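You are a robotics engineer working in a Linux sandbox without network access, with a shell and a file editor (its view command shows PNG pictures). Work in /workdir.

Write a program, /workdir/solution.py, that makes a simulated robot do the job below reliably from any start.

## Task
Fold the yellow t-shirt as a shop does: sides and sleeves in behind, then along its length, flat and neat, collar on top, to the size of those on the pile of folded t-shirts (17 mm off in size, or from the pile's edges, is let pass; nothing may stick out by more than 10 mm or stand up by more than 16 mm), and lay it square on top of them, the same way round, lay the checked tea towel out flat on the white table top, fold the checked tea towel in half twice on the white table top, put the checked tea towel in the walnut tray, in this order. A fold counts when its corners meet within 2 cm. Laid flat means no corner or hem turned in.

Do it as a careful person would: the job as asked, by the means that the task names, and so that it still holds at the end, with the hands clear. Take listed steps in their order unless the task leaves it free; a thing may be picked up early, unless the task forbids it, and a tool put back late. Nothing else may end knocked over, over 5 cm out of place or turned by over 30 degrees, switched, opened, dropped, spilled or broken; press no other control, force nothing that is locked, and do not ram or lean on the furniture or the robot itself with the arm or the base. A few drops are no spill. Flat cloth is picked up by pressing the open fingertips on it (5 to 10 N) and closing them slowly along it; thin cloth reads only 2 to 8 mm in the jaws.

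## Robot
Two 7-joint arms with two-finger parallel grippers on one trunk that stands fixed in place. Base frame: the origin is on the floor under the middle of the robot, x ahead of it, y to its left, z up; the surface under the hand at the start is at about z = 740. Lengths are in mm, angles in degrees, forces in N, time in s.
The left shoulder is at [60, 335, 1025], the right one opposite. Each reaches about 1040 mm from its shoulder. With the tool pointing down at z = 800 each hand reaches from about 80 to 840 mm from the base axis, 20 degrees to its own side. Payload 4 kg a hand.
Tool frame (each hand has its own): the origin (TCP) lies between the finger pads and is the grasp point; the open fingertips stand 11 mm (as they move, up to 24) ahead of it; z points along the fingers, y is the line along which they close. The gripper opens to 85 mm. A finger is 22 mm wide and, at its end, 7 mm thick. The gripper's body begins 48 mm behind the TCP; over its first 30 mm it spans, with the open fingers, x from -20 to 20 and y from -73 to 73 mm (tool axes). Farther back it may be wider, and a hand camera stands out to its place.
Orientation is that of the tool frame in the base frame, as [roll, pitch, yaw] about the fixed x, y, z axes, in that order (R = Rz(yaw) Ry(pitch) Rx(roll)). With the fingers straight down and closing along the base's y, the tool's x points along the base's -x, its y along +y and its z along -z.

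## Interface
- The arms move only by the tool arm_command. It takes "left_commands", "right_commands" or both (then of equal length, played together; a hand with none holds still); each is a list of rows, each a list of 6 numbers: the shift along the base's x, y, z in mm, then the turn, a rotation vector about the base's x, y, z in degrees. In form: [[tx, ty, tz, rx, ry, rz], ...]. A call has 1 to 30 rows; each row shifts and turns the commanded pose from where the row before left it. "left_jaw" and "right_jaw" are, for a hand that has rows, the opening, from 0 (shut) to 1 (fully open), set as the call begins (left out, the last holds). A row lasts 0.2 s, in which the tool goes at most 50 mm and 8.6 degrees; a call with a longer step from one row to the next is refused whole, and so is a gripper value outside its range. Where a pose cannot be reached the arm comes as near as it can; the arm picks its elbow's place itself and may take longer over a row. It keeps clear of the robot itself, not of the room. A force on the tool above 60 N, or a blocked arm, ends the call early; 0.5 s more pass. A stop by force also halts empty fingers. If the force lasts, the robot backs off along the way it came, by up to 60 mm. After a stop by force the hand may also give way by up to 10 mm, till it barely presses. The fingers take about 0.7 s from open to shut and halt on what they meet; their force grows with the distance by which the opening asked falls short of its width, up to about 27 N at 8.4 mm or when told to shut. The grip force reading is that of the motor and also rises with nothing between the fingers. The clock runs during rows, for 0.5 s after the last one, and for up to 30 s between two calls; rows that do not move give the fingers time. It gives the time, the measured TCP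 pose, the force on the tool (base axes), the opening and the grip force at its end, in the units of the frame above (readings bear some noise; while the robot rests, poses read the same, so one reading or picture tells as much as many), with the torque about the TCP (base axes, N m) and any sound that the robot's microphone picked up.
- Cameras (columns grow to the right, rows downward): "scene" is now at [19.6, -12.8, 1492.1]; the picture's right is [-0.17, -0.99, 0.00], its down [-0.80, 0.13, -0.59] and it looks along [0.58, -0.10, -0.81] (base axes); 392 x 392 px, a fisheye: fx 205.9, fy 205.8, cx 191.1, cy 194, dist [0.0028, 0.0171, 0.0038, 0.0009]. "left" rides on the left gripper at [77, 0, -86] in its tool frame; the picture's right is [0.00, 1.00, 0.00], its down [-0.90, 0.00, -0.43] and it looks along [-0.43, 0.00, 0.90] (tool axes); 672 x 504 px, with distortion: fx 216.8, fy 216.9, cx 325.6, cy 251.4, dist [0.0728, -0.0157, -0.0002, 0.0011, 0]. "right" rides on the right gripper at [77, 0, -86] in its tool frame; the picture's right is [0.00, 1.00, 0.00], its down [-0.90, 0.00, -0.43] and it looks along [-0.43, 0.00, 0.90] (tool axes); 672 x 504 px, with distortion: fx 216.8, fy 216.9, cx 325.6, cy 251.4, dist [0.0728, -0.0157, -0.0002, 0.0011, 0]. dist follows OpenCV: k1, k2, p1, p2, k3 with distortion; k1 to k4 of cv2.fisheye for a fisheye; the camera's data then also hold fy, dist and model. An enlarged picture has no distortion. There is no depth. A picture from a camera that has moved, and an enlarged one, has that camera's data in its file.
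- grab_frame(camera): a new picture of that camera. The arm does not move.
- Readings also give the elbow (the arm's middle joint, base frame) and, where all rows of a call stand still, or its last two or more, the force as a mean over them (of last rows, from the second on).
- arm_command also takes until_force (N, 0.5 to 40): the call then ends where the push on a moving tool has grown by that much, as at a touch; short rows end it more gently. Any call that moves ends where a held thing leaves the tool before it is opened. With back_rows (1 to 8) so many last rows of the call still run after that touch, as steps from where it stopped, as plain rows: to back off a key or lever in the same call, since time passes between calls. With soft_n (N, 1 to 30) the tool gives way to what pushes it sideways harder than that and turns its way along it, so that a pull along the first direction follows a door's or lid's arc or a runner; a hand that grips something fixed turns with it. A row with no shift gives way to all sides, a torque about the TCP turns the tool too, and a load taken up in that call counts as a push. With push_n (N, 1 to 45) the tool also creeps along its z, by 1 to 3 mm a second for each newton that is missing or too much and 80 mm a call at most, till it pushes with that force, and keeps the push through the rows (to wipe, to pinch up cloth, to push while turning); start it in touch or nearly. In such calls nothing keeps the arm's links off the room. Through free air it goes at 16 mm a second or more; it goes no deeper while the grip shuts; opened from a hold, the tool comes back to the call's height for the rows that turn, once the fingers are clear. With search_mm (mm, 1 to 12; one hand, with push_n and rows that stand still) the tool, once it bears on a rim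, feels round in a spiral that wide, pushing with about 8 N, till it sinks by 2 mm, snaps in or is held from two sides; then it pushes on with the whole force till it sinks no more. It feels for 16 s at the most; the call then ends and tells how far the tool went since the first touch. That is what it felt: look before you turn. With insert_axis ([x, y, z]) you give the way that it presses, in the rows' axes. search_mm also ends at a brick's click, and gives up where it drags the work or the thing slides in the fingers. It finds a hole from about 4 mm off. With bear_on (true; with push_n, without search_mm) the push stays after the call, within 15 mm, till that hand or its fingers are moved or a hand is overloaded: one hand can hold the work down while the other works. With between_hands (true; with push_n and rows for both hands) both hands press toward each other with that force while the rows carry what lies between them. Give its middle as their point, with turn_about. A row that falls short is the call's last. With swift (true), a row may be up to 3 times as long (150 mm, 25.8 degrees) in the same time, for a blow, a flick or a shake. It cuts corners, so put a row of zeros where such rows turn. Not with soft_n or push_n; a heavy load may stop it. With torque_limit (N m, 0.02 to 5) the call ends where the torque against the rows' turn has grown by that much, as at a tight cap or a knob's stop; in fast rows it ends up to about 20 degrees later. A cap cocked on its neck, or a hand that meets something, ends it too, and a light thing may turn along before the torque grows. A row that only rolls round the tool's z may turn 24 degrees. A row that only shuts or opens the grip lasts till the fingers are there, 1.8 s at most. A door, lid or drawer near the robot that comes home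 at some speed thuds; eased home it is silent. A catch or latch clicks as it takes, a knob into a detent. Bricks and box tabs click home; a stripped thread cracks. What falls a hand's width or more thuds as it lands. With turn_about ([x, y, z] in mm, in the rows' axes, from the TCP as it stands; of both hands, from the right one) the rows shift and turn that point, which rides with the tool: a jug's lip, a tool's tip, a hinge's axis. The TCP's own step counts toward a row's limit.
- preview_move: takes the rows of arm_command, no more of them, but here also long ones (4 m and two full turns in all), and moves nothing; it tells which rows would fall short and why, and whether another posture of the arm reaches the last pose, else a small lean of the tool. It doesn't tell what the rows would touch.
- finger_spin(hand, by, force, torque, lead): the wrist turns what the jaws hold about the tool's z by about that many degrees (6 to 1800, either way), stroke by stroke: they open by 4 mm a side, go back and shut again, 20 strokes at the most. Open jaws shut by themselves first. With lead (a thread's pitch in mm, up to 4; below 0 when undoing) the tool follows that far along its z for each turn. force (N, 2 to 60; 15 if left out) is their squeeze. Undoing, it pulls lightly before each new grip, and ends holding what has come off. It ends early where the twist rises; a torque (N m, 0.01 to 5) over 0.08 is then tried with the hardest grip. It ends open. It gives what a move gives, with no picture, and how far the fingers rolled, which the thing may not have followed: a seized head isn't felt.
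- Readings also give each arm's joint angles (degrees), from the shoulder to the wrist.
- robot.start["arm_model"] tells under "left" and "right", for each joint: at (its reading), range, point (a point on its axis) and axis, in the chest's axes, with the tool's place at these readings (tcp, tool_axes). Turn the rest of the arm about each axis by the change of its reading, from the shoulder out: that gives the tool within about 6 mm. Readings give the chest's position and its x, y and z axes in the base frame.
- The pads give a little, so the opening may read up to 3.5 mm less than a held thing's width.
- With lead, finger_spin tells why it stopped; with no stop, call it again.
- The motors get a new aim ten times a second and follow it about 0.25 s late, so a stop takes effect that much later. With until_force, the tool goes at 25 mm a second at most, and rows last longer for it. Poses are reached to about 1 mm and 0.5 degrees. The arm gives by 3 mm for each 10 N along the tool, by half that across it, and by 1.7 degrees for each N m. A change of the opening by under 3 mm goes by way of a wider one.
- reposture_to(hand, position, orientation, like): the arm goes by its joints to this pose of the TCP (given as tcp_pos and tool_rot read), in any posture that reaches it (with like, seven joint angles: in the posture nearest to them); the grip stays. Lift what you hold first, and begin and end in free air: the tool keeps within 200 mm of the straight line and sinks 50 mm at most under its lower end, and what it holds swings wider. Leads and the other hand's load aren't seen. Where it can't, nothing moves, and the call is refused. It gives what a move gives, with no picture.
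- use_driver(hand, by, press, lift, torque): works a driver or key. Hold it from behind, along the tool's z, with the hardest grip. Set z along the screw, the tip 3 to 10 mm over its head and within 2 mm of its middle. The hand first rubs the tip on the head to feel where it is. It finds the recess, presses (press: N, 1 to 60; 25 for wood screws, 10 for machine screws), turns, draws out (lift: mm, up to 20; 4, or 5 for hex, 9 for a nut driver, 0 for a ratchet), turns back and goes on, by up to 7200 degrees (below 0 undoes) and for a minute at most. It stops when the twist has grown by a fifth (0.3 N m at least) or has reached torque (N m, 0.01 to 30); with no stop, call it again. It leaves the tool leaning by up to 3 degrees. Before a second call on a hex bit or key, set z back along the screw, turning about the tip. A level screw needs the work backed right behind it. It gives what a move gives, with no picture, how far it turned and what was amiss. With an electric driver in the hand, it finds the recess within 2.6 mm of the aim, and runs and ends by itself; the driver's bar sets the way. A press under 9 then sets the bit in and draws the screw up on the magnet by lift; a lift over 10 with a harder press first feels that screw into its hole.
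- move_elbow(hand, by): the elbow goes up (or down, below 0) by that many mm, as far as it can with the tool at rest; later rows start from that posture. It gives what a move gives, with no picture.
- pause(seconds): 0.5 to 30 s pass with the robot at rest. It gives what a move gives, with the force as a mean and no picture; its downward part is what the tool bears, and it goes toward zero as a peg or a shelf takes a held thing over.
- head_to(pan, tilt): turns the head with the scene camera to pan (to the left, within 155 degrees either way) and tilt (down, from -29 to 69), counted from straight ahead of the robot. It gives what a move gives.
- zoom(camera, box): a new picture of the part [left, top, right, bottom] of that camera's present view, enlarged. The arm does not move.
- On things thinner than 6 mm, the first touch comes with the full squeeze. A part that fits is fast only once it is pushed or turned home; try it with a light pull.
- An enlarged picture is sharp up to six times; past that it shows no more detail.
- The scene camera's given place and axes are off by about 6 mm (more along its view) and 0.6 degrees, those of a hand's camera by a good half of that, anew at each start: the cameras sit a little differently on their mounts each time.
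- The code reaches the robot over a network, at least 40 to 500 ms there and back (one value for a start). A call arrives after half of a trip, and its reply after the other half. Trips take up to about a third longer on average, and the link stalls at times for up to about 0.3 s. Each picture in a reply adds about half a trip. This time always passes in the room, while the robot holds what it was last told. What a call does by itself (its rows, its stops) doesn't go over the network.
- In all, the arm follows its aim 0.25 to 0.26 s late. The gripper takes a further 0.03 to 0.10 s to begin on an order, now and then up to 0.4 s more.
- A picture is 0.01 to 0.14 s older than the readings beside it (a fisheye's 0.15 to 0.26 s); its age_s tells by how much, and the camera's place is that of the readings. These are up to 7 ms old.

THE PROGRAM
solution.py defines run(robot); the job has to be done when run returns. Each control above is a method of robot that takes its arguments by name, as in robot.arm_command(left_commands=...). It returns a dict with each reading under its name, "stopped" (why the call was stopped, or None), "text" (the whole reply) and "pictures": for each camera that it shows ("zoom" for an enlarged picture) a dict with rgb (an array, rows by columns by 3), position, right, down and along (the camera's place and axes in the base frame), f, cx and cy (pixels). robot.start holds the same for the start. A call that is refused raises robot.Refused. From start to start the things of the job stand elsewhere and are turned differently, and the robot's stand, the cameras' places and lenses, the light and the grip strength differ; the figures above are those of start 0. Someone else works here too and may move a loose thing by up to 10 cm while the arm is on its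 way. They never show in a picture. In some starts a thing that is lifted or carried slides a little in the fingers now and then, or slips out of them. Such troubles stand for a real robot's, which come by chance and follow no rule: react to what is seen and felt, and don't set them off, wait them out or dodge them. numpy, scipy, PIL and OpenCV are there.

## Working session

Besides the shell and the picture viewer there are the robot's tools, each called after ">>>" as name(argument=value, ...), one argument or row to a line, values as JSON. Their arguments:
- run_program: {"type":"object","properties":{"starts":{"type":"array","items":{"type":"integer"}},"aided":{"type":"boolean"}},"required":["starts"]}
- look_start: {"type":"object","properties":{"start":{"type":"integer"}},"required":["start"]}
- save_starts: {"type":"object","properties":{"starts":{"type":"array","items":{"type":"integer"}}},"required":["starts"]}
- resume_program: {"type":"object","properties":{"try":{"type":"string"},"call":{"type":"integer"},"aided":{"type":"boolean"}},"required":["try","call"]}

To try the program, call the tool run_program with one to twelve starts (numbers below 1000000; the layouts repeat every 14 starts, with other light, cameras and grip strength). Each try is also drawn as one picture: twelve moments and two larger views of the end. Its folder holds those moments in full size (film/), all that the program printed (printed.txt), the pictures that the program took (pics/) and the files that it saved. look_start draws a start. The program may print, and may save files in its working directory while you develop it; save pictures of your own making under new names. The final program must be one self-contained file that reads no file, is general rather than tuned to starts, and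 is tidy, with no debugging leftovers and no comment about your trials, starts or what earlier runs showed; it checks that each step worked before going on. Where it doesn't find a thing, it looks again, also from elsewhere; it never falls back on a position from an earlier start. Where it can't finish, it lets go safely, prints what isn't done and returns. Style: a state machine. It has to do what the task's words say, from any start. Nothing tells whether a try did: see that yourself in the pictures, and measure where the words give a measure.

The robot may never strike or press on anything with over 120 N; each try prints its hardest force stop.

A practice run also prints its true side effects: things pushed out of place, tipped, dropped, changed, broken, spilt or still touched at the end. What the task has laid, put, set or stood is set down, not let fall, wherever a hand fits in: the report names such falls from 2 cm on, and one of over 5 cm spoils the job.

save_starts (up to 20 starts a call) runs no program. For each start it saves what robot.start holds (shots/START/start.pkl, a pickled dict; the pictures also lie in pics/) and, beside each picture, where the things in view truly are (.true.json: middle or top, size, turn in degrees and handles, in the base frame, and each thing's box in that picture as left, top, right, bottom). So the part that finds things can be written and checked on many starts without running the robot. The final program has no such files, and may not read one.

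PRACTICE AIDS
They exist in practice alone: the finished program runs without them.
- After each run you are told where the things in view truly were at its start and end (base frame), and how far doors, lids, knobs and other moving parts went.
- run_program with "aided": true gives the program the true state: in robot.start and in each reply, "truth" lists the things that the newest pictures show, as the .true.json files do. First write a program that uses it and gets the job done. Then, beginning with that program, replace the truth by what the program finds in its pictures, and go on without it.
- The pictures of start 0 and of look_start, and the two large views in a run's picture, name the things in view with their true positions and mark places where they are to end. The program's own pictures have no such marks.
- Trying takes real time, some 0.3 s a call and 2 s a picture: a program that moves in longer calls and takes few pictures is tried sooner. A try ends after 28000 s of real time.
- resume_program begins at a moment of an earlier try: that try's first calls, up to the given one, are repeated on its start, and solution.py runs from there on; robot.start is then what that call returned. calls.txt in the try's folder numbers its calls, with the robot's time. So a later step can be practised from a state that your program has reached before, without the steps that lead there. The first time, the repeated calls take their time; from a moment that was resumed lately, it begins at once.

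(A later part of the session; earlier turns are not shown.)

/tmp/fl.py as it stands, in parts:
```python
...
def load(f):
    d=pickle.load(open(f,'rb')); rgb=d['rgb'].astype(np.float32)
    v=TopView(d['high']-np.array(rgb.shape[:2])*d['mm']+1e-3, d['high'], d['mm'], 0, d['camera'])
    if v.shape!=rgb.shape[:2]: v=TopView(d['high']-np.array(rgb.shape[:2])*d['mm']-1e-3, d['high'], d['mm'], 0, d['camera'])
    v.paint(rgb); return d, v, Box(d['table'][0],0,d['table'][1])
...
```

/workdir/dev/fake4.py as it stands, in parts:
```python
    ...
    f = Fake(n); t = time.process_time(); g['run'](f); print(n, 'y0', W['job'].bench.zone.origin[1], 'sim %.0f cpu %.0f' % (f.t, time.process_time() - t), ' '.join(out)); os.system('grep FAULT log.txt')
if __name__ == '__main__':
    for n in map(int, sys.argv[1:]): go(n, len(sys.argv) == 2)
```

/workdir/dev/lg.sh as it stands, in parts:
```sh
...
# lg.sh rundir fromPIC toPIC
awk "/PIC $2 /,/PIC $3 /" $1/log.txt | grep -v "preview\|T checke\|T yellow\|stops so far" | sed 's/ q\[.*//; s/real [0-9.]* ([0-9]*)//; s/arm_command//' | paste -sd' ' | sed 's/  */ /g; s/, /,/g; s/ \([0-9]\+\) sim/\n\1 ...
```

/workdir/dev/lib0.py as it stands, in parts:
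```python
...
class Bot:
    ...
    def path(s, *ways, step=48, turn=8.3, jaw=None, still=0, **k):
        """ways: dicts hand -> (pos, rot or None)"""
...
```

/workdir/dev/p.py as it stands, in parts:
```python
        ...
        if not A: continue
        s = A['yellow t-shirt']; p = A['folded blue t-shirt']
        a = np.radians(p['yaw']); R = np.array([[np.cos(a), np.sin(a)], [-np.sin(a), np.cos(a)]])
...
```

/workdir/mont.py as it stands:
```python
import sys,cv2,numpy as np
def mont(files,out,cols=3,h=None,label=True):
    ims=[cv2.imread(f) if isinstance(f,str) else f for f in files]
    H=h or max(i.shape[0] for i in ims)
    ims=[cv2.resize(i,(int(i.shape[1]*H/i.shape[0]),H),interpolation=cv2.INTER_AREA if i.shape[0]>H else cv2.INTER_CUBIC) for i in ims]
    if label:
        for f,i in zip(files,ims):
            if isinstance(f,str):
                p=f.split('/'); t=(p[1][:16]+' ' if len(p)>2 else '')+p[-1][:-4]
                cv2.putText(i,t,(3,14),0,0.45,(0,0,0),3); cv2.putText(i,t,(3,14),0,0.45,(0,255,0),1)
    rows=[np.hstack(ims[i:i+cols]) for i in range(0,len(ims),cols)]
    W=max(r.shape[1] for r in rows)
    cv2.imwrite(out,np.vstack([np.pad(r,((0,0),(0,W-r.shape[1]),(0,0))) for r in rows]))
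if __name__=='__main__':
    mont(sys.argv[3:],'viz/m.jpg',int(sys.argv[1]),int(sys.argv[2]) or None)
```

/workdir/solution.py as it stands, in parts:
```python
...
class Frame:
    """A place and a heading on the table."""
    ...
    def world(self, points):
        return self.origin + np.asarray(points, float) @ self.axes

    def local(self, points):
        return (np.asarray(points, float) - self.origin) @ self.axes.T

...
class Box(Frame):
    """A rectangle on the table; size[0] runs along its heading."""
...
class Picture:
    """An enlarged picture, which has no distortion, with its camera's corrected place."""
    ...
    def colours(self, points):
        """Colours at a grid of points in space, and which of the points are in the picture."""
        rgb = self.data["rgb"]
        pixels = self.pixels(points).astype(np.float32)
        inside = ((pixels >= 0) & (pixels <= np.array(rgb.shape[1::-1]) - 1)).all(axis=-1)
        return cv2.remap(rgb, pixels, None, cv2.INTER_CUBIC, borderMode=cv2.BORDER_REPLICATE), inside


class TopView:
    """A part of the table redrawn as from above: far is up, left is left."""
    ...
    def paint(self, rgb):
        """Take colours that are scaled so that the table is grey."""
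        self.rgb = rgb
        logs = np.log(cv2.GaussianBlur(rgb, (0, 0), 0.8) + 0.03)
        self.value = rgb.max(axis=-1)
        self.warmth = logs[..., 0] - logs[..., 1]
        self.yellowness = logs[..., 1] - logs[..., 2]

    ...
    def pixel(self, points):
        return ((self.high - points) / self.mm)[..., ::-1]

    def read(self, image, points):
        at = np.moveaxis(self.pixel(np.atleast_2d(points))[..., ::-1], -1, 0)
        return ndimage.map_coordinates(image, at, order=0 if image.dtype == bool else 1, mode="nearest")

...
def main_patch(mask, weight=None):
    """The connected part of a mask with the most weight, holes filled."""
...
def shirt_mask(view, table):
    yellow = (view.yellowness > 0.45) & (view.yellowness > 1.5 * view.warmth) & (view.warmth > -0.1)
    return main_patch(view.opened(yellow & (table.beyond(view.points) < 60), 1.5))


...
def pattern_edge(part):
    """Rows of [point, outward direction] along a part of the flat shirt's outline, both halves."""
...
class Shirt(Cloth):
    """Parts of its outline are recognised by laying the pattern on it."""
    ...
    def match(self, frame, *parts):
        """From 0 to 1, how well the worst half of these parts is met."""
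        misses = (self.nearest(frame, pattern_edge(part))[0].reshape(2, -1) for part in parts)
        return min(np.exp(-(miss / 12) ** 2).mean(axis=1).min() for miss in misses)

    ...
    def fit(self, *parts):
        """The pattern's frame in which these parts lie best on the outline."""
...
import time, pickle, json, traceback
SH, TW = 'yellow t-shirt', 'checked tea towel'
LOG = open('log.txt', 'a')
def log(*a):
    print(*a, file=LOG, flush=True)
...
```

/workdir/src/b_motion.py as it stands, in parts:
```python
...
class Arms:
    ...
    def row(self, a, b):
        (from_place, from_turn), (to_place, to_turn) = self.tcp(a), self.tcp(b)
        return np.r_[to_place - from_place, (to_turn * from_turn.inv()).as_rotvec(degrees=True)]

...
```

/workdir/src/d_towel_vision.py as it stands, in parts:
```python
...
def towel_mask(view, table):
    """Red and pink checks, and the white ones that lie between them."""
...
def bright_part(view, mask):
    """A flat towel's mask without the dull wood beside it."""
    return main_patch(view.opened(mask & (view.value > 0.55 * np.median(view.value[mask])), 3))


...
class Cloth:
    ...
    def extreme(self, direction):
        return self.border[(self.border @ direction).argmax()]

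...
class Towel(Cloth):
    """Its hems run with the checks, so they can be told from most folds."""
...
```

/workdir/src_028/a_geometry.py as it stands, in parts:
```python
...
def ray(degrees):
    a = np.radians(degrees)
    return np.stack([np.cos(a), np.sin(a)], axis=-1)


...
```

View /workdir/viz/m.jpg

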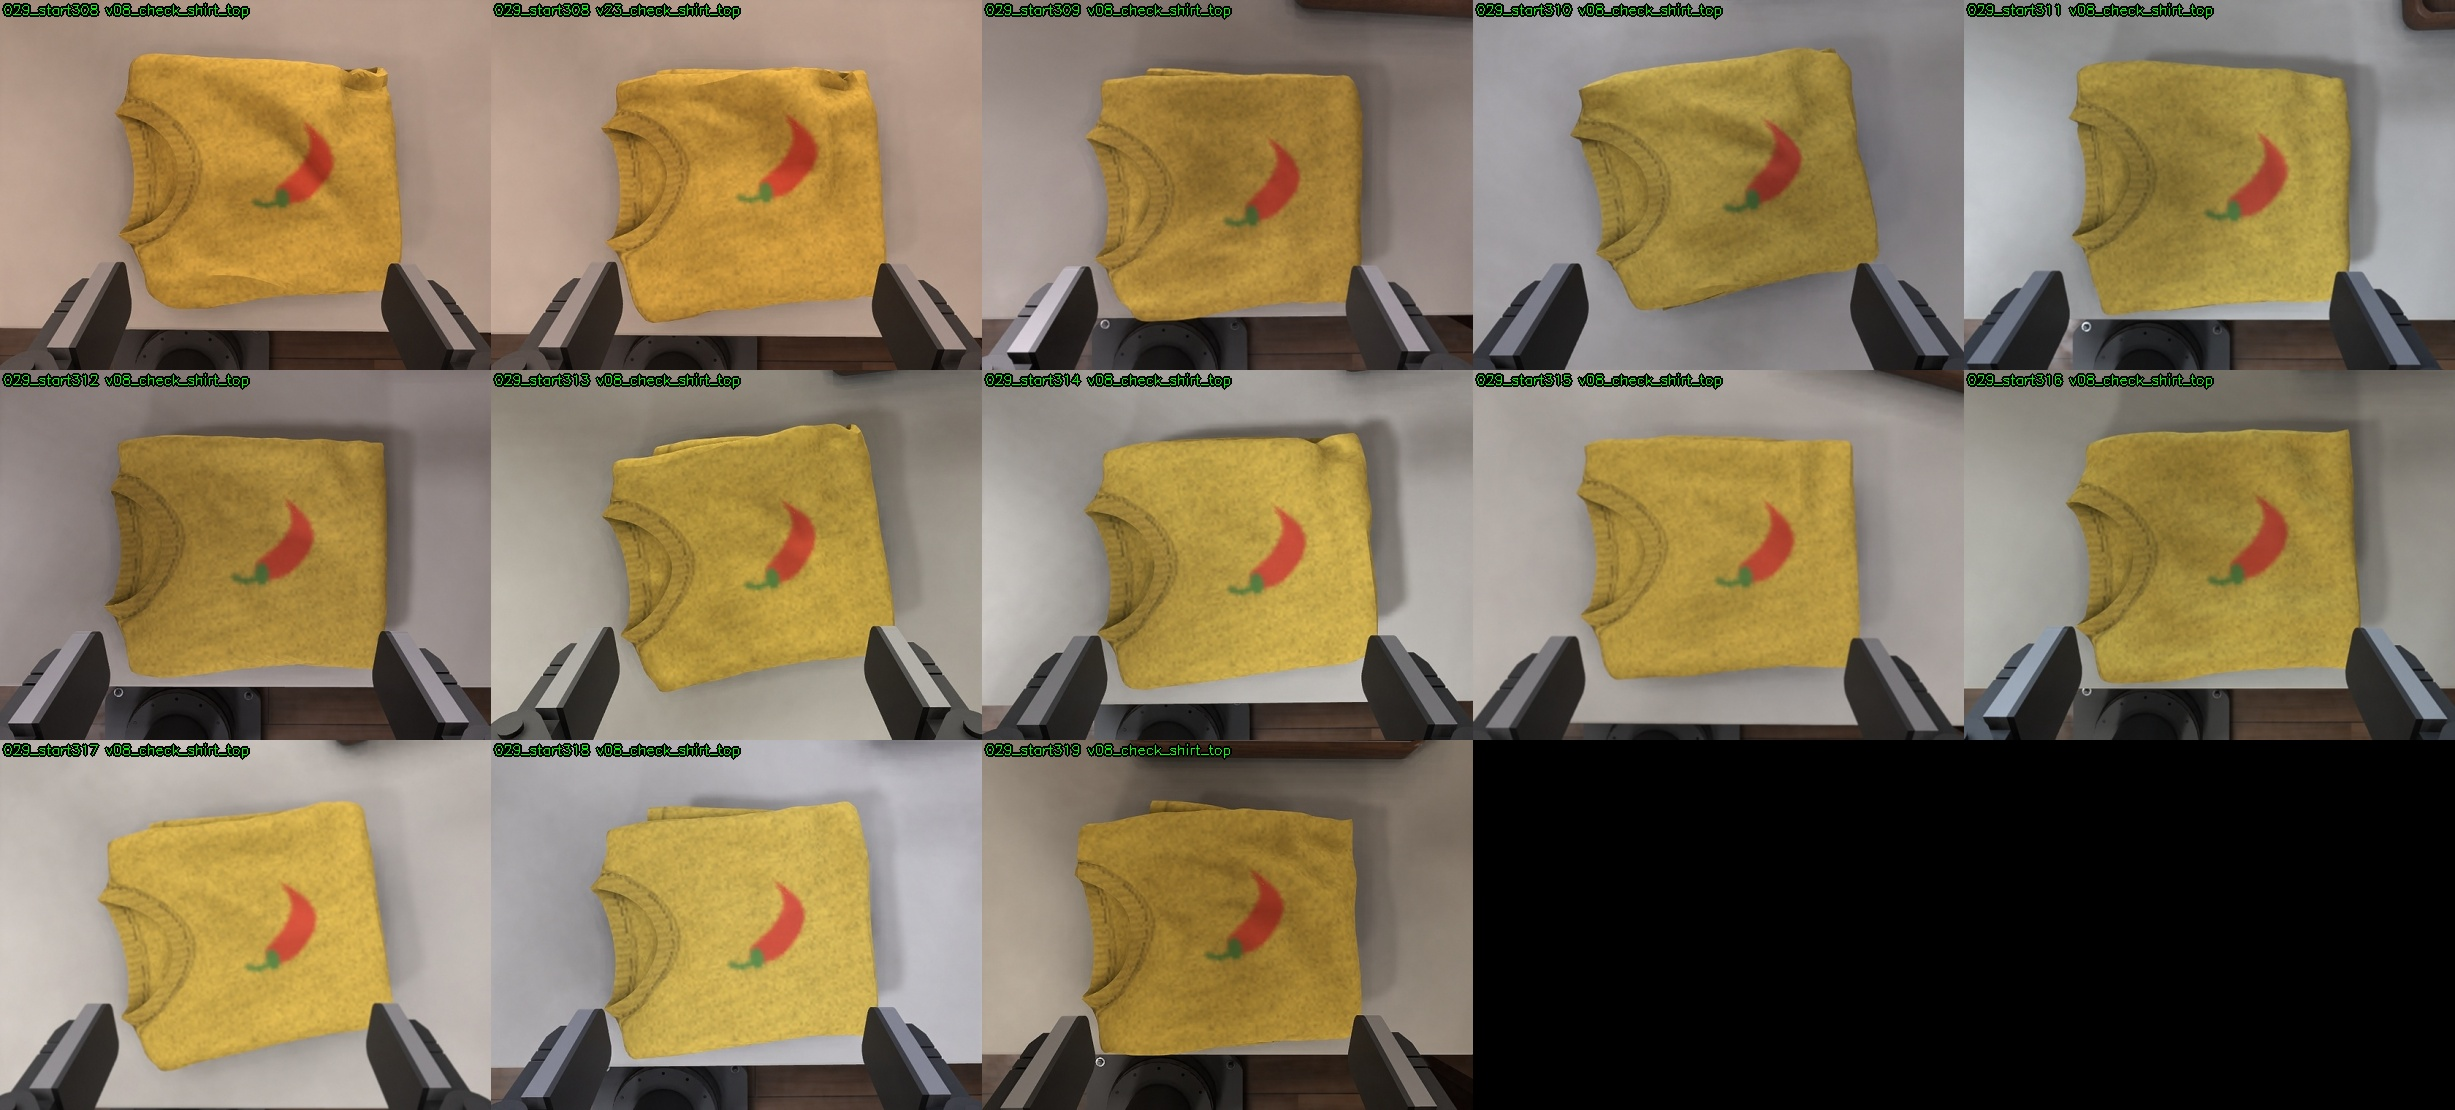

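```bash
cd /workdir; cat > dev/topm.py <<'EOF'
import sys, glob, pickle, json, re, numpy as np, cv2
sys.path.insert(0,'/workdir')
import solution as S
ims=[]
for d in sys.argv[1:]:
    L=open(d+'/log.txt').read()
    for f in sorted(glob.glob(d+'/v*_check_shirt_top.jpg')):
        k=int(re.search(r'/v(\d+)_',f).group(1)); n=int(re.search(r'PIC %d call (\d+)'%k,L).group(1))
        j=glob.glob(d+'/c%03d_*.json'%n)[0]; D={a:(np.array(v) if isinstance(v,list) else v) for a,v in json.load(open(j)).items()}
        D['rgb']=cv2.imread(j[:-4]+'png')[:,:,::-1].copy()
        P=pickle.load(open(glob.glob(d+'/v%02d_check_shirt_shirt.pkl'%(k-1))[0],'rb'))
        pile=S.Box(*P['pile']); tr=''
        if P['all']:
            p=P['all']['folded blue t-shirt']; T=S.Frame(p['centre'],p['yaw']+90)
            c=T.local(np.array(P['all']['yellow t-shirt']['corners'])[:,:2]); c=c[np.argsort(c[:,0])]
            tr='TRUE w %d %d'%(abs(c[0,1]-c[1,1]),abs(c[2,1]-c[3,1]))+' size %s'%np.round(P['all']['yellow t-shirt'].get('size',[0])).astype(int).tolist()
        g=np.stack(np.meshgrid(np.arange(150,-150,-.5),np.arange(-130,130,.5)),-1)
        pts=np.dstack([pile.world(g),np.full(g.shape[:2],793.)])
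        im=S.Picture(D,np.zeros(6)).colours(pts)[0]
        l=np.log(im.astype(float)+8); y=l[...,1]-l[...,2]; m=S.main_patch(y>0.5*np.median(y[200:320,200:400])+0.5*np.median(y[:10]))
        xs=g[0,:,0]; prof=[]
        for x in (-95,-60,-20,20,50,75,90):
            col=m[:,np.abs(xs-x).argmin()]; yy=g[col,0,1]; prof.append((round(yy.min()),round(yy.max())))
        r=cv2.minAreaRect(g[m].astype(np.float32))
        print(d[5:],k,'w',[b-a for a,b in prof],'far',[a for a,b in prof][::3],'x',round(g[m][:,0].min()),round(g[m][:,0].max()),'rect',sorted(np.round(r[1]).astype(int).tolist()),tr)
        im=im[:,:,::-1].copy()
        cv2.rectangle(im,(300-229,260-189),(300+229,260+189),(255,0,0),1); cv2.putText(im,d[-3:],(5,20),0,.7,(0,0,0),2); ims.append(cv2.resize(im,None,fx=.62,fy=.62,interpolation=cv2.INTER_AREA))
while len(ims)%5: ims.append(ims[0]*0)
cv2.imwrite('viz/m.jpg',np.vstack([np.hstack(ims[i:i+5]) for i in range(0,len(ims),5)]))
EOF
python3 dev/topm.py runs/019_* runs/021_* runs/027_* runs/028_* 2>&1 | sed 's/, /,/g'; python3 dev/topm.py runs/029_* | sed 's/, /,/g'
```

```text
019_start140 11 w [190,197,202,209,213,212,207] far [-94,-104,-103] x -120 119 rect [214,239] TRUE w 181 203 size [0]
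019_start141 11 w [203,202,204,212,220,217,208] far [-103,-116,-114] x -132 120 rect [222,252] TRUE w 186 204 size [0]
019_start142 11 w [192,196,205,213,219,220,214] far [-100,-112,-112] x -123 119 rect [221,242] TRUE w 186 216 size [0]
019_start143 12 w [196,199,204,214,220,209,201] far [-100,-106,-105] x -126 120 rect [220,244] TRUE w 188 206 size [0]
019_start144 11 w [196,197,200,206,208,209,203] far [-102,-108,-103] x -126 116 rect [212,242] TRUE w 188 196 size [0]
019_start145 11 w [191,195,200,208,208,207,198] far [-97,-108,-102] x -127 115 rect [209,242] TRUE w 185 201 size [0]
019_start146 11 w [191,196,201,207,208,208,197] far [-98,-109,-101] x -120 118 rect [212,238] TRUE w 178 195 size [0]
019_start147 11 w [195,195,199,206,208,202,200] far [-101,-112,-112] x -130 119 rect [207,247] TRUE w 175 196 size [0]
019_start149 11 w [194,198,198,206,212,213,210] far [-96,-104,-105] x -120 122 rect [213,240] TRUE w 184 203 size [0]
019_start151 15 w [198,199,202,208,209,207,204] far [-106,-110,-106] x -126 122 rect [210,246] TRUE w 184 196 size [0]
019_start153 11 w [184,186,191,199,203,200,194] far [-92,-104,-102] x -126 118 rect [204,244] TRUE w 174 198 size [0]
021_start154 11 w [194,196,200,206,208,203,200] far [-104,-110,-100] x -120 118 rect [209,239] TRUE w 181 192 size [0]
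021_start158 11 w [182,186,193,199,204,203,200] far [-90,-106,-104] x -126 116 rect [205,243] TRUE w 172 194 size [0]
021_start160 11 w [183,188,190,194,200,194,191] far [-96,-104,-98] x -122 120 rect [203,238] TRUE w 178 184 size [0]
021_start164 12 w [185,186,189,193,194,198,194] far [-97,-105,-106] x -122 113 rect [198,234] TRUE w 186 194 size [0]
027_start266 11 w [183,185,188,193,195,193,188] far [-93,-98,-94] x -118 124 rect [196,237] TRUE w 178 179 size [0]
027_start267 11 w [182,181,182,186,191,185,184] far [-92,-100,-98] x -122 120 rect [192,240] TRUE w 178 182 size [0]
027_start268 11 w [181,186,185,192,190,187,168] far [-87,-98,-78] x -128 105 rect [196,232] TRUE w 174 183 size [0]
027_start269 11 w [180,182,188,192,193,190,181] far [-94,-102,-97] x -119 116 rect [194,235] TRUE w 163 171 size [0]
027_start270 11 w [182,185,190,196,200,192,167] far [-94,-106,-80] x -120 109 rect [199,228] TRUE w 176 193 size [0]
027_start271 11 w [186,192,198,207,204,196,188] far [-94,-109,-92] x -124 113 rect [208,238] TRUE w 174 184 size [0]
027_start272 11 w [177,176,175,184,184,180,178] far [-88,-96,-98] x -118 122 rect [186,241] TRUE w 169 175 size [0]
027_start273 11 w [186,188,190,195,196,181,179] far [-94,-109,-94] x -117 118 rect [199,237] TRUE w 185 152 size [0]
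027_start274 11 w [176,176,181,188,191,183,181] far [-86,-100,-92] x -116 120 rect [194,236] TRUE w 169 177 size [0]
027_start275 11 w [193,194,195,199,204,208,204] far [-99,-103,-103] x -118 126 rect [209,243] TRUE w 184 201 size [0]
027_start276 11 w [192,197,201,206,207,198,195] far [-100,-112,-100] x -124 115 rect [208,239] TRUE w 182 184 size [0]
027_start278 11 w [188,190,192,196,199,197,193] far [-100,-107,-105] x -126 112 rect [200,237] TRUE w 167 191 size [0]
028_start280 8 w [199,202,207,212,215,208,208] far [-102,-112,-104] x -118 120 rect [216,239] TRUE w 186 203 size [0]
028_start283 8 w [199,196,208,209,207,203,196] far [-100,-115,-110] x -129 112 rect [213,239] TRUE w 179 185 size [0]
028_start284 8 w [195,198,198,202,206,205,199] far [-103,-110,-111] x -119 116 rect [206,235] TRUE w 195 196 size [0]
028_start286 8 w [202,202,206,210,213,208,204] far [-98,-104,-98] x -127 116 rect [214,243] TRUE w 185 194 size [0]
028_start290 8 w [202,204,206,211,213,210,208] far [-109,-117,-115] x -122 118 rect [214,239] TRUE w 192 199 size [0]
029_start308 8 w [186,192,197,205,211,209,190] far [-96,-110,-112] x -126 110 rect [213,237] 
029_start308 23 w [189,195,197,202,208,204,189] far [-92,-104,-97] x -124 112 rect [210,235] 
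029_start309 8 w [191,193,196,206,213,207,191] far [-95,-102,-97] x -114 119 rect [214,233] 
029_start310 8 w [191,190,194,199,202,199,189] far [-104,-111,-108] x -128 114 rect [204,242] 
029_start311 8 w [186,194,196,202,208,209,210] far [-90,-104,-108] x -116 120 rect [211,234] 
029_start312 8 w [194,193,194,198,204,205,202] far [-102,-110,-111] x -118 126 rect [207,240] 
029_start313 8 w [186,197,196,201,202,198,187] far [-102,-110,-102] x -123 110 rect [207,231] 
029_start314 8 w [193,195,200,205,206,206,203] far [-99,-105,-102] x -124 118 rect [208,242] 
029_start315 8 w [192,190,196,201,200,202,202] far [-98,-109,-110] x -120 118 rect [203,235] 
029_start316 8 w [198,200,201,205,208,207,203] far [-102,-107,-104] x -123 119 rect [210,241] 
029_start317 8 w [187,192,196,201,205,203,199] far [-97,-100,-95] x -116 119 rect [209,235] 
029_start318 8 w [198,196,199,206,210,199,198] far [-103,-108,-96] x -119 118 rect [212,238] 
029_start319 8 w [183,191,198,206,213,201,195] far [-88,-104,-90] x -113 126 rect [214,235] 
```

View /workdir/viz/m.jpg

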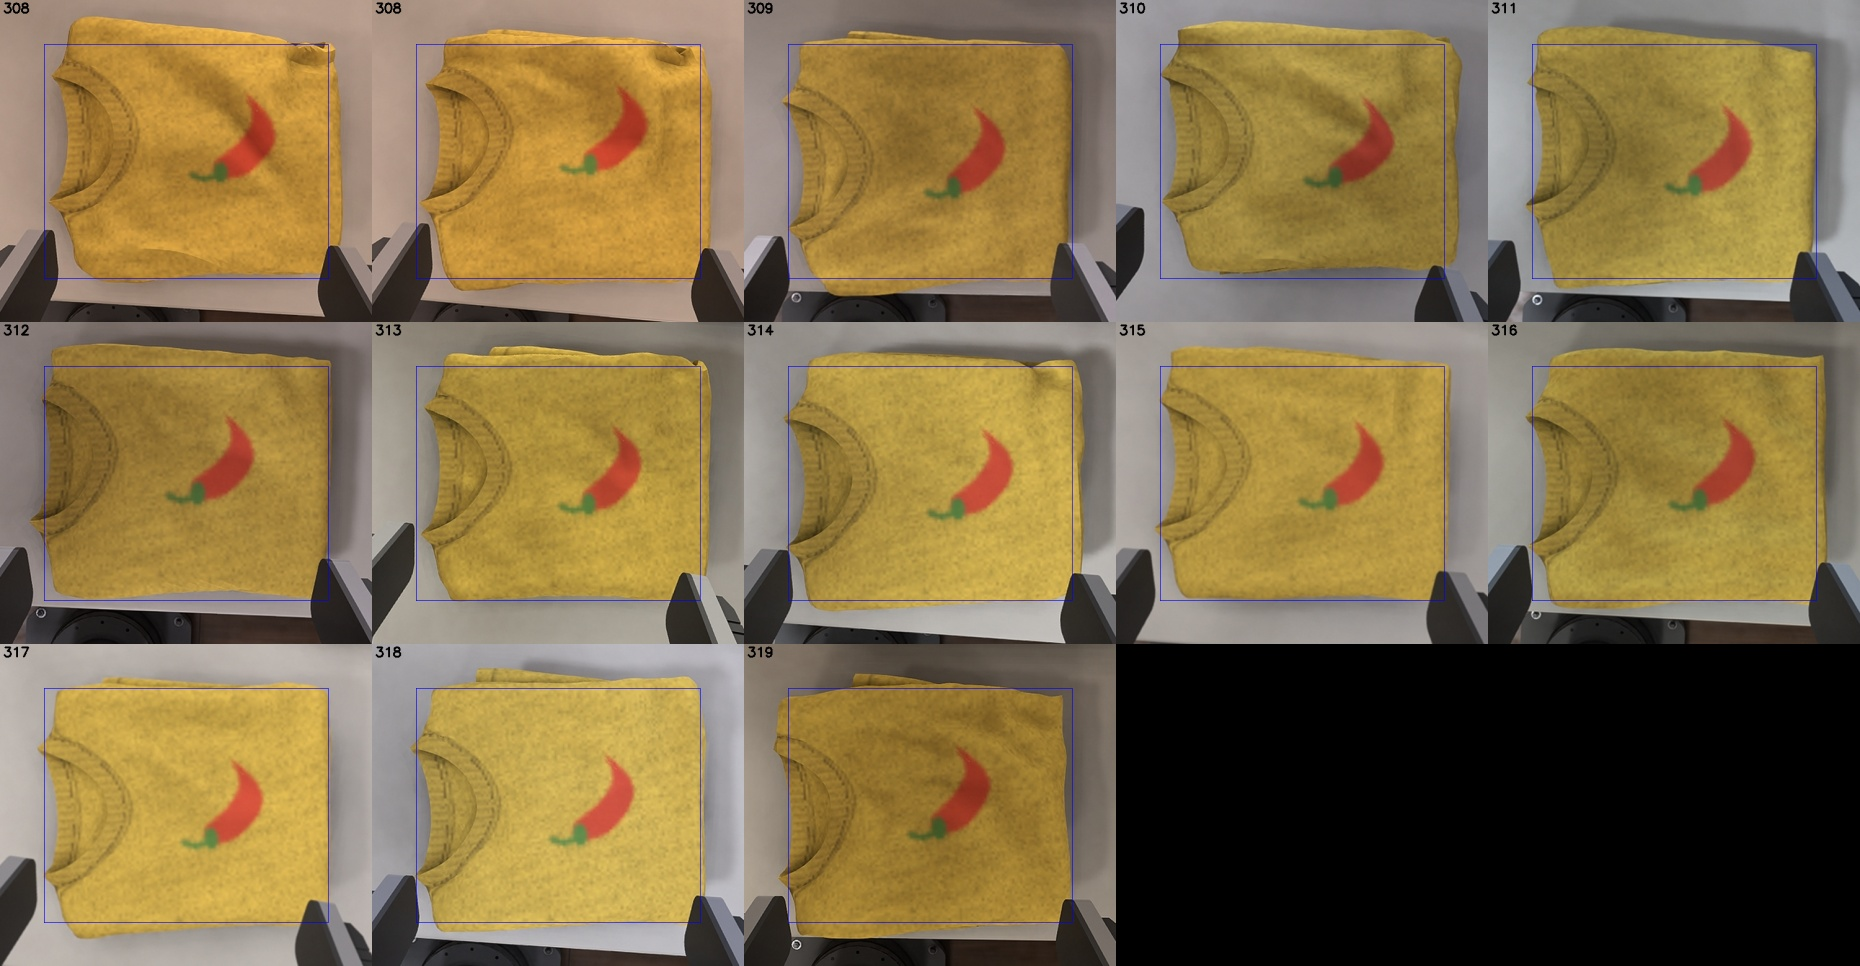

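```bash
cd /workdir; grep -h "NOTE packet" runs/02[178]_*/log.txt | cut -c13- | tr '\n' '|' | sed 's/, /,/g'; echo; cat > dev/sh.py <<'EOF'
import sys, glob, pickle, numpy as np, cv2
sys.path.insert(0,'/workdir')
import solution as S
def load(f):
    P=pickle.load(open(f,'rb')); rgb=P['rgb'].astype(np.float32)
    v=S.TopView(P['high']-(np.array(rgb.shape[:2])-0.5)*P['mm'],P['high'],P['mm'],0,P['camera']); v.paint(rgb)
    T=S.Box(P['table'][0],0,P['table'][1]); return S.Shirt(v,S.shirt_mask(v,T)),P
if __name__=='__main__':
    ims=[]
    for f in sys.argv[1:]:
        s,P=load(f); v=s.view
        top=s.fit("collar","shoulder","chest"); w=s.fit(*S.PATTERN)
        t='a%d c%.2f s%.2f ch%.2f %s'%(s.area/1e3,s.match(top,'collar'),s.match(top,'shoulder'),s.match(top,'chest'),'P'*int(s.print_shows))
        t2='%.2f %.2f %.2f'%(s.match(w,'chest'),s.match(w,'hem','waist'),s.match(w,'shoulder','collar'))
        im=np.clip(v.rgb[:,:,::-1]*160,0,255).astype(np.uint8).copy()
        for part in ('collar','shoulder','chest'):
            for p in v.pixel(top.world(S.pattern_edge(part)[:,:2])): cv2.circle(im,tuple(p.round().astype(int).tolist()),3,(255,0,0),-1)
        im=np.pad(im,((60,700),(0,700),(0,0)))[:640,:640].copy()
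        cv2.putText(im,f.split('start')[1][:7]+' '+t,(2,22),0,.85,(0,255,0),2); cv2.putText(im,t2,(2,50),0,.85,(0,255,0),2)
        ims.append(cv2.resize(im,(300,300),interpolation=cv2.INTER_AREA))
    while len(ims)%7: ims.append(ims[0]*0)
    cv2.imwrite('viz/m.jpg',np.vstack([np.hstack(ims[i:i+7]) for i in range(0,len(ims),7)]))
EOF
python3 dev/sh.py runs/029_start308/v1*_spread_shirt_shirt.pkl runs/029_start311/v[12]*_spread_shirt_shirt.pkl
```

```text
[8,-6] [[-5,-1],[-4,-3]] 4 1 0|[3,1] [[2,-2],[-16,7]] 3 4 0|[6,-3] [[-7,6],[-6,-7]] 4 4 0|[-1,0] [[-10,-8],[-4,6]] 2 2 0|[8,0] [[-12,4],[-7,-3]] 4 1 0|[6,-2] [[-7,-8],[-12,-4]] 1 2 0|[-1,1] [[2,4],[-7,-5]] 4 3 0|[6,-4] [[-14,-2],[-8,1]] 2 1 0|[1,0] [[-8,-5],[-4,6]] 3 2 0|[7,-2] [[-9,0],[-6,-2]] 3 2 0|[8,-4] [[-10,-2],[-17,-5]] 2 2 0|[0,-4] [[-10,-2],[-8,-1]] 6 5 0|[7,-4] [[-9,-12],[-17,-3]] 2 3 0|[10,-5] [[-8,7],[-10,2]] 3 2 0|[6,-5] [[-10,-5],[-5,2]] 3 2 0|[4,-3] [[-7,-8],[-2,8]] 1 1 0|[6,-5] [[0,6],[-4,0]] 4 2 0|[-1,1] [[-2,-2],[-4,10]] 3 6 0|[3,-2] [[-3,-2],[1,9]] 3 2 0|[6,-4] [[-1,5],[-5,-1]] 4 2 0|[5,-3] [[-5,0],[5,12]] 2 3 0|
```

View /workdir/viz/m.jpg

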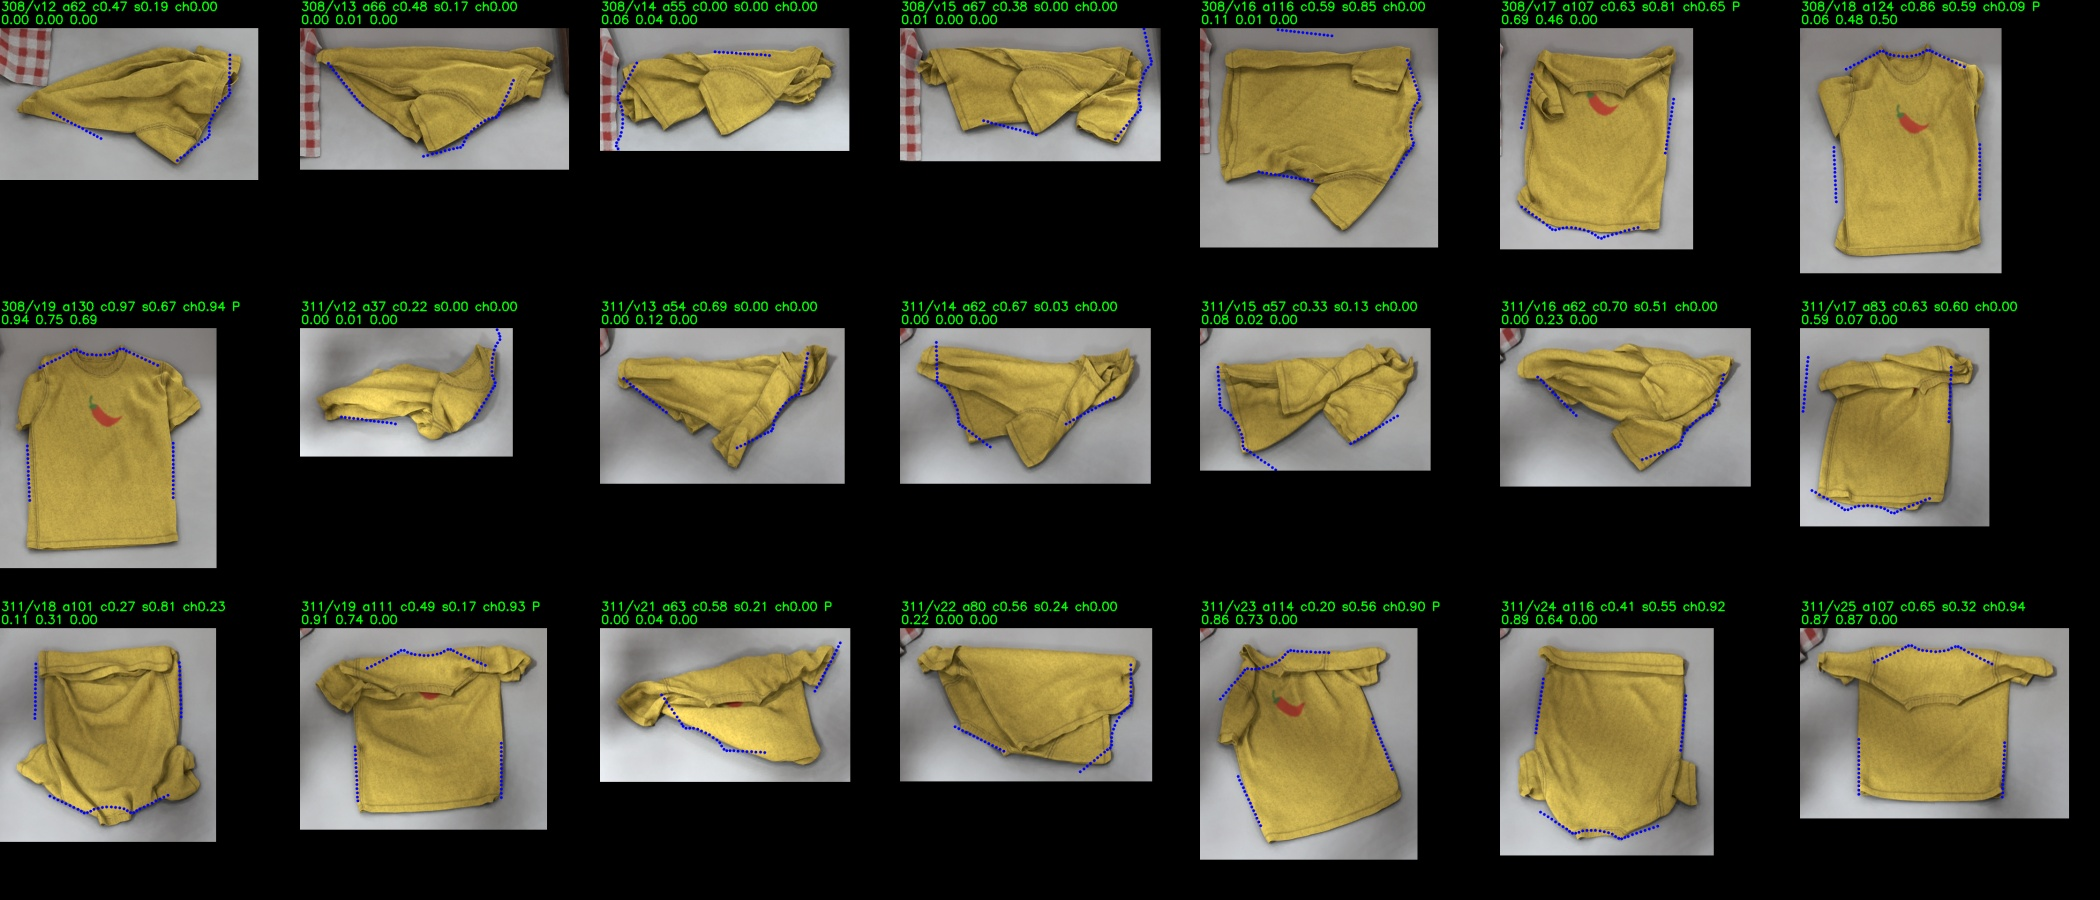

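```bash
cd /workdir; grep -l "SETBACK.*\(shirt\|side\|onto\)" runs/0[12]*/log.txt | wc -l;  grep -h "SETBACK \(lift_shirt\|fold_\|spread_shirt\|shake\)" runs/019*/log.txt runs/02*/log.txt | sort | uniq -c; F=""; for s in 313 316 317 315 319; do r=runs/029_start$s; F="$F $(ls $r/v*spread_towel*.jpg | tail -1) $(ls $r/v*check_fold*.jpg) $(ls $r/v*edge_towel*.jpg | tail -1) $(ls $r/v*check_towel*.jpg)"; done; python3 mont.py 6 340 $F;  for r in runs/029_*; do echo "${r: -3} $(grep -E "^NOTE (folded|in tray)" $r/log.txt | cut -c6- | tr '\n' '|' | sed 's/, /,/g')"; done
```

```text
5
     11 SETBACK fold_onto_pile no way to reach that
308 
309 folded? [-3,-3] [2,4] [[-3,-12],[-10,-12]] [5,4,-2,3]|folded? [-3,-3] [3,3] [[-5,-5],[-14,-12]] [4,2,3,2]|in tray? -11 [3,-1]|
310 folded? [-2,-4] [2,-1] [[-3,-12],[-6,-13]] [2,3,2,2]|folded? [-4,-2] [1,3] [[-6,-9],[-10,-10]] [5,6,3,-1]|in tray? -13 [1,1]|
311 
312 folded? [-2,-6] [2,2] [[-4,-9],[-7,-7]] [0,-2,1,0]|folded? [-2,-2] [2,3] [[-5,-13],[-9,-6]] [3,4,5,0]|in tray? -13 [0,1]|
313 folded? [-2,-3] [3,7] [[-4,-8],[-9,-5]] [3,3,-3,3]|folded? [-2,-4] [2,5] [[-6,-8],[-11,-5]] [2,6,-3,0]|in tray? -16 [5,0]|
314 folded? [-4,-4] [1,4] [[-5,-12],[-12,-10]] [2,6,-1,3]|folded? [-3,-5] [4,2] [[-2,-9],[-12,-9]] [1,3,-2,3]|in tray? -12 [3,7]|
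315 folded? [-3,-2] [1,3] [[-5,-17],[-8,-6]] [4,5,3,2]|folded? [-4,-1] [0,5] [[-8,-9],[-13,-12]] [5,6,2,4]|in tray? -12 [3,-4]|
316 folded? [-1,-1] [3,7] [[-4,-3],[-6,-13]] [2,4,-1,1]|folded? [-3,-4] [3,3] [[-4,-11],[-11,-7]] [2,4,3,-3]|in tray? -13 [-1,-3]|
317 folded? [-3,-4] [4,2] [[-4,-11],[-11,-24]] [6,-2,5,11]|folded? [-3,-3] [3,3] [[-2,-8],[-14,-10]] [4,4,2,0]|in tray? -13 [0,-1]|
318 folded? [-4,-6] [1,2] [[-5,-16],[-12,-12]] [5,4,2,0]|folded? [-2,-2] [3,2] [[-3,-12],[-10,-8]] [1,5,4,0]|in tray? -13 [4,0]|
319 folded? [-3,-4] [3,9] [[-3,-5],[-16,-4]] [4,4,-1,0]|folded? [-4,-3] [1,9] [[-5,-3],[-11,-7]] [3,5,-3,-2]|in tray? -12 [0,2]|
```

View /workdir/viz/m.jpg

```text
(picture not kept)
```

```bash
cd /workdir; cat > /tmp/cc.py <<'EOF'
import sys,glob,re,cv2,numpy as np,json,pickle
sys.path.insert(0,'/workdir'); import solution as S
rows=[]
for d in sys.argv[1:]:
    L=open(d+'/log.txt').read(); row=[]
    cf=sorted(glob.glob(d+'/v*check_fold*.pkl'))[-2:]
    if len(cf)<2: continue
    k=[int(re.search(r'/v(\d+)_',f).group(1)) for f in cf]
    for kk,ways in ((k[0]-1,(135,225,45,315)),(k[0],(45,315)),(k[1]-1,(225,)),(k[1],(315,))):
        f=glob.glob(d+'/v%02d_*.pkl'%kk)[0]; P=pickle.load(open(f,'rb')); rgb=P['rgb'].astype(np.float32)
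        v=S.TopView(P['high']-(np.array(rgb.shape[:2])-0.5)*P['mm'],P['high'],P['mm'],0,P['camera']); v.paint(rgb)
        T=S.Box(P['table'][0],0,P['table'][1]); t=S.Towel(v,S.bright_part(v,S.towel_mask(v,T)),T)
        im=np.clip(rgb[:,:,::-1]*170,0,255).astype(np.uint8)
        for w in ways:
            c=v.pixel(t.extreme(S.ray(w))-22*S.ray(w)); p=cv2.resize(cv2.getRectSubPix(im,(80,80),tuple(c.tolist())),(170,170),interpolation=cv2.INTER_CUBIC)
            cv2.putText(p,'%s v%d'%(d[-3:],kk),(2,12),0,.4,(0,255,0),1); row.append(p)
    rows.append(np.hstack(row))
cv2.imwrite('viz/m.jpg',np.vstack(rows))
EOF
python3 /tmp/cc.py runs/029_*; for r in runs/025_* runs/028_*; do grep -h "^RES check" $r/log.txt | cut -d' ' -f2,8- | sed 's/, /,/g; s/mean.*//' | tr '\n' '|' | sed "s/^/${r: -3} /;s/|$/\n/"; done
```

```text
226 check_f [6,1,-3] [1,-1,-2] x [761,762] z [2,1,3,5]|check_f rel [[-2,-3,13],[0,0,1],[0,0,3],[2,3,9]] MAX 13 |check_t rel [[-6,-4,19],[0,0,7],[2,0,9],[3,4,15]] MAX 14 
231 check_f [434,4,13] [430,-4,13] x [330,333] z [7,1,-12,-6]|check_f [1,3,-1] [-1,4,-17] x [762,763] z [3,1,18,4]|check_f rel [[-1,1,8],[1,1,1],[-1,-1,2],[2,0,6]] MAX 7 |check_t rel [[-4,-3,13],[1,1,7],[0,-1,8],[3,2,12]] MAX 9 
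235 check_f [-5,-2,14] [7,5,6] x [759,764] z [17,7,1,3]|check_f rel [[3,-2,8],[0,-2,9],[-2,8,15],[-2,-4,1]] MAX 18 |check_t rel [[6,0,15],[3,2,16],[-9,0,22],[1,0,7]] MAX 18 
237 check_f [-3,-3,12] [0,1,9] x [758,761] z [17,10,1,5]|check_f rel [[1,-2,6],[4,0,6],[-4,2,14],[-1,-2,1]] MAX 14 |check_t rel [[2,0,13],[4,2,13],[-9,-2,19],[2,0,8]] MAX 16 
240 check_f [2,-2,-2] [-6,1,-4] x [756,758] z [1,1,5,3]|check_f rel [[-3,-1,14],[1,4,1],[1,-2,2],[2,-1,10]] MAX 14 |check_t rel [[-10,-4,16],[3,5,7],[3,-1,8],[3,1,15]] MAX 18 
245 check_f [-8,-3,20] [0,4,0] x [755,763] z [21,6,6,1]|check_f rel [[4,4,9],[-2,-2,10],[-1,0,10],[0,-2,1]] MAX 10 |check_t rel [[4,3,15],[0,-1,15],[-8,-5,15],[5,2,7]] MAX 17 
249 check_f [4,6,8] [-1,2,0] x [759,763] z [9,5,5,1]|check_f rel [[-1,-4,6],[5,-3,3],[1,-5,3],[-5,13,17]] MAX 24 |check_t rel [[2,-2,11],[6,-3,8],[2,-5,8],[-11,10,23]] MAX 26 
251 check_f [-1,3,-1] [4,2,-20] x [760,761] z [1,1,21,2]|check_f rel [[4,8,8],[0,1,1],[0,1,7],[-2,-9,11]] MAX 18 |check_t rel [[-6,-1,15],[2,0,7],[2,0,13],[2,0,15]] MAX 12 
254 check_f [2,0,1] [-3,-12,14] x [756,759] z [2,15,1,1]|check_f rel [[3,-2,21],[-4,1,13],[3,2,1],[-2,0,21]] MAX 21 |check_t rel [[2,-3,21],[-4,2,18],[5,2,7],[-3,-2,21]] MAX 17 
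259 check_f [-1,-2,7] [-1,3,9] x [762,763] z [8,10,1,1]|check_f rel [[0,1,8],[3,-2,7],[1,-3,1],[-5,3,17]] MAX 18 
263 check_f [-3,9,-15] [1,-3,-2] x [758,759] z [1,1,3,16]|check_f rel [[3,4,1],[-1,0,15],[-1,-1,14],[-1,-2,4]] MAX 15 |check_t rel [[2,2,7],[-6,-2,19],[0,0,18],[4,0,10]] MAX 15 
265 check_f [-5,-6,19] [1,2,1] x [761,765] z [20,2,1,1]|check_f rel [[3,-3,10],[2,5,9],[-4,2,13],[0,-4,2]] MAX 13 |check_t rel [[4,0,15],[3,4,15],[-10,-4,18],[4,0,8]] MAX 17 
291 check_f [4,-4,-7] [-1,-3,-3] x [762,763] z [1,1,4,8]|check_f rel [[-2,-3,1],[1,4,15],[0,-2,7],[1,1,2]] MAX 16 |check_t rel [[-2,-2,8],[-5,1,22],[3,0,17],[3,0,9]] MAX 15 
293 check_f [6,0,10] [-2,-6,4] x [759,761] z [11,6,2,1]|check_f rel [[-1,-1,4],[3,-1,8],[-3,-4,8],[2,5,1]] MAX 12 |check_t rel [[2,0,10],[3,2,16],[-8,-5,13],[2,4,7]] MAX 15 
296 check_f [0,-2,-1] [-4,-1,-6] x [758,762] z [1,1,7,2]
301 check_f [5,1,5] [-3,5,-1] x [760,765] z [6,3,4,1]|check_f rel [[2,3,4],[0,-3,3],[-4,-6,4],[2,7,12]] MAX 16 
305 check_f [3,-1,4] [-2,5,2] x [758,760] z [5,6,4,1]|check_f rel [[0,-3,5],[2,1,2],[-2,-1,1],[1,3,12]] MAX 12 |check_t rel [[3,0,11],[3,2,9],[-2,-2,7],[-4,2,20]] MAX 14 
```

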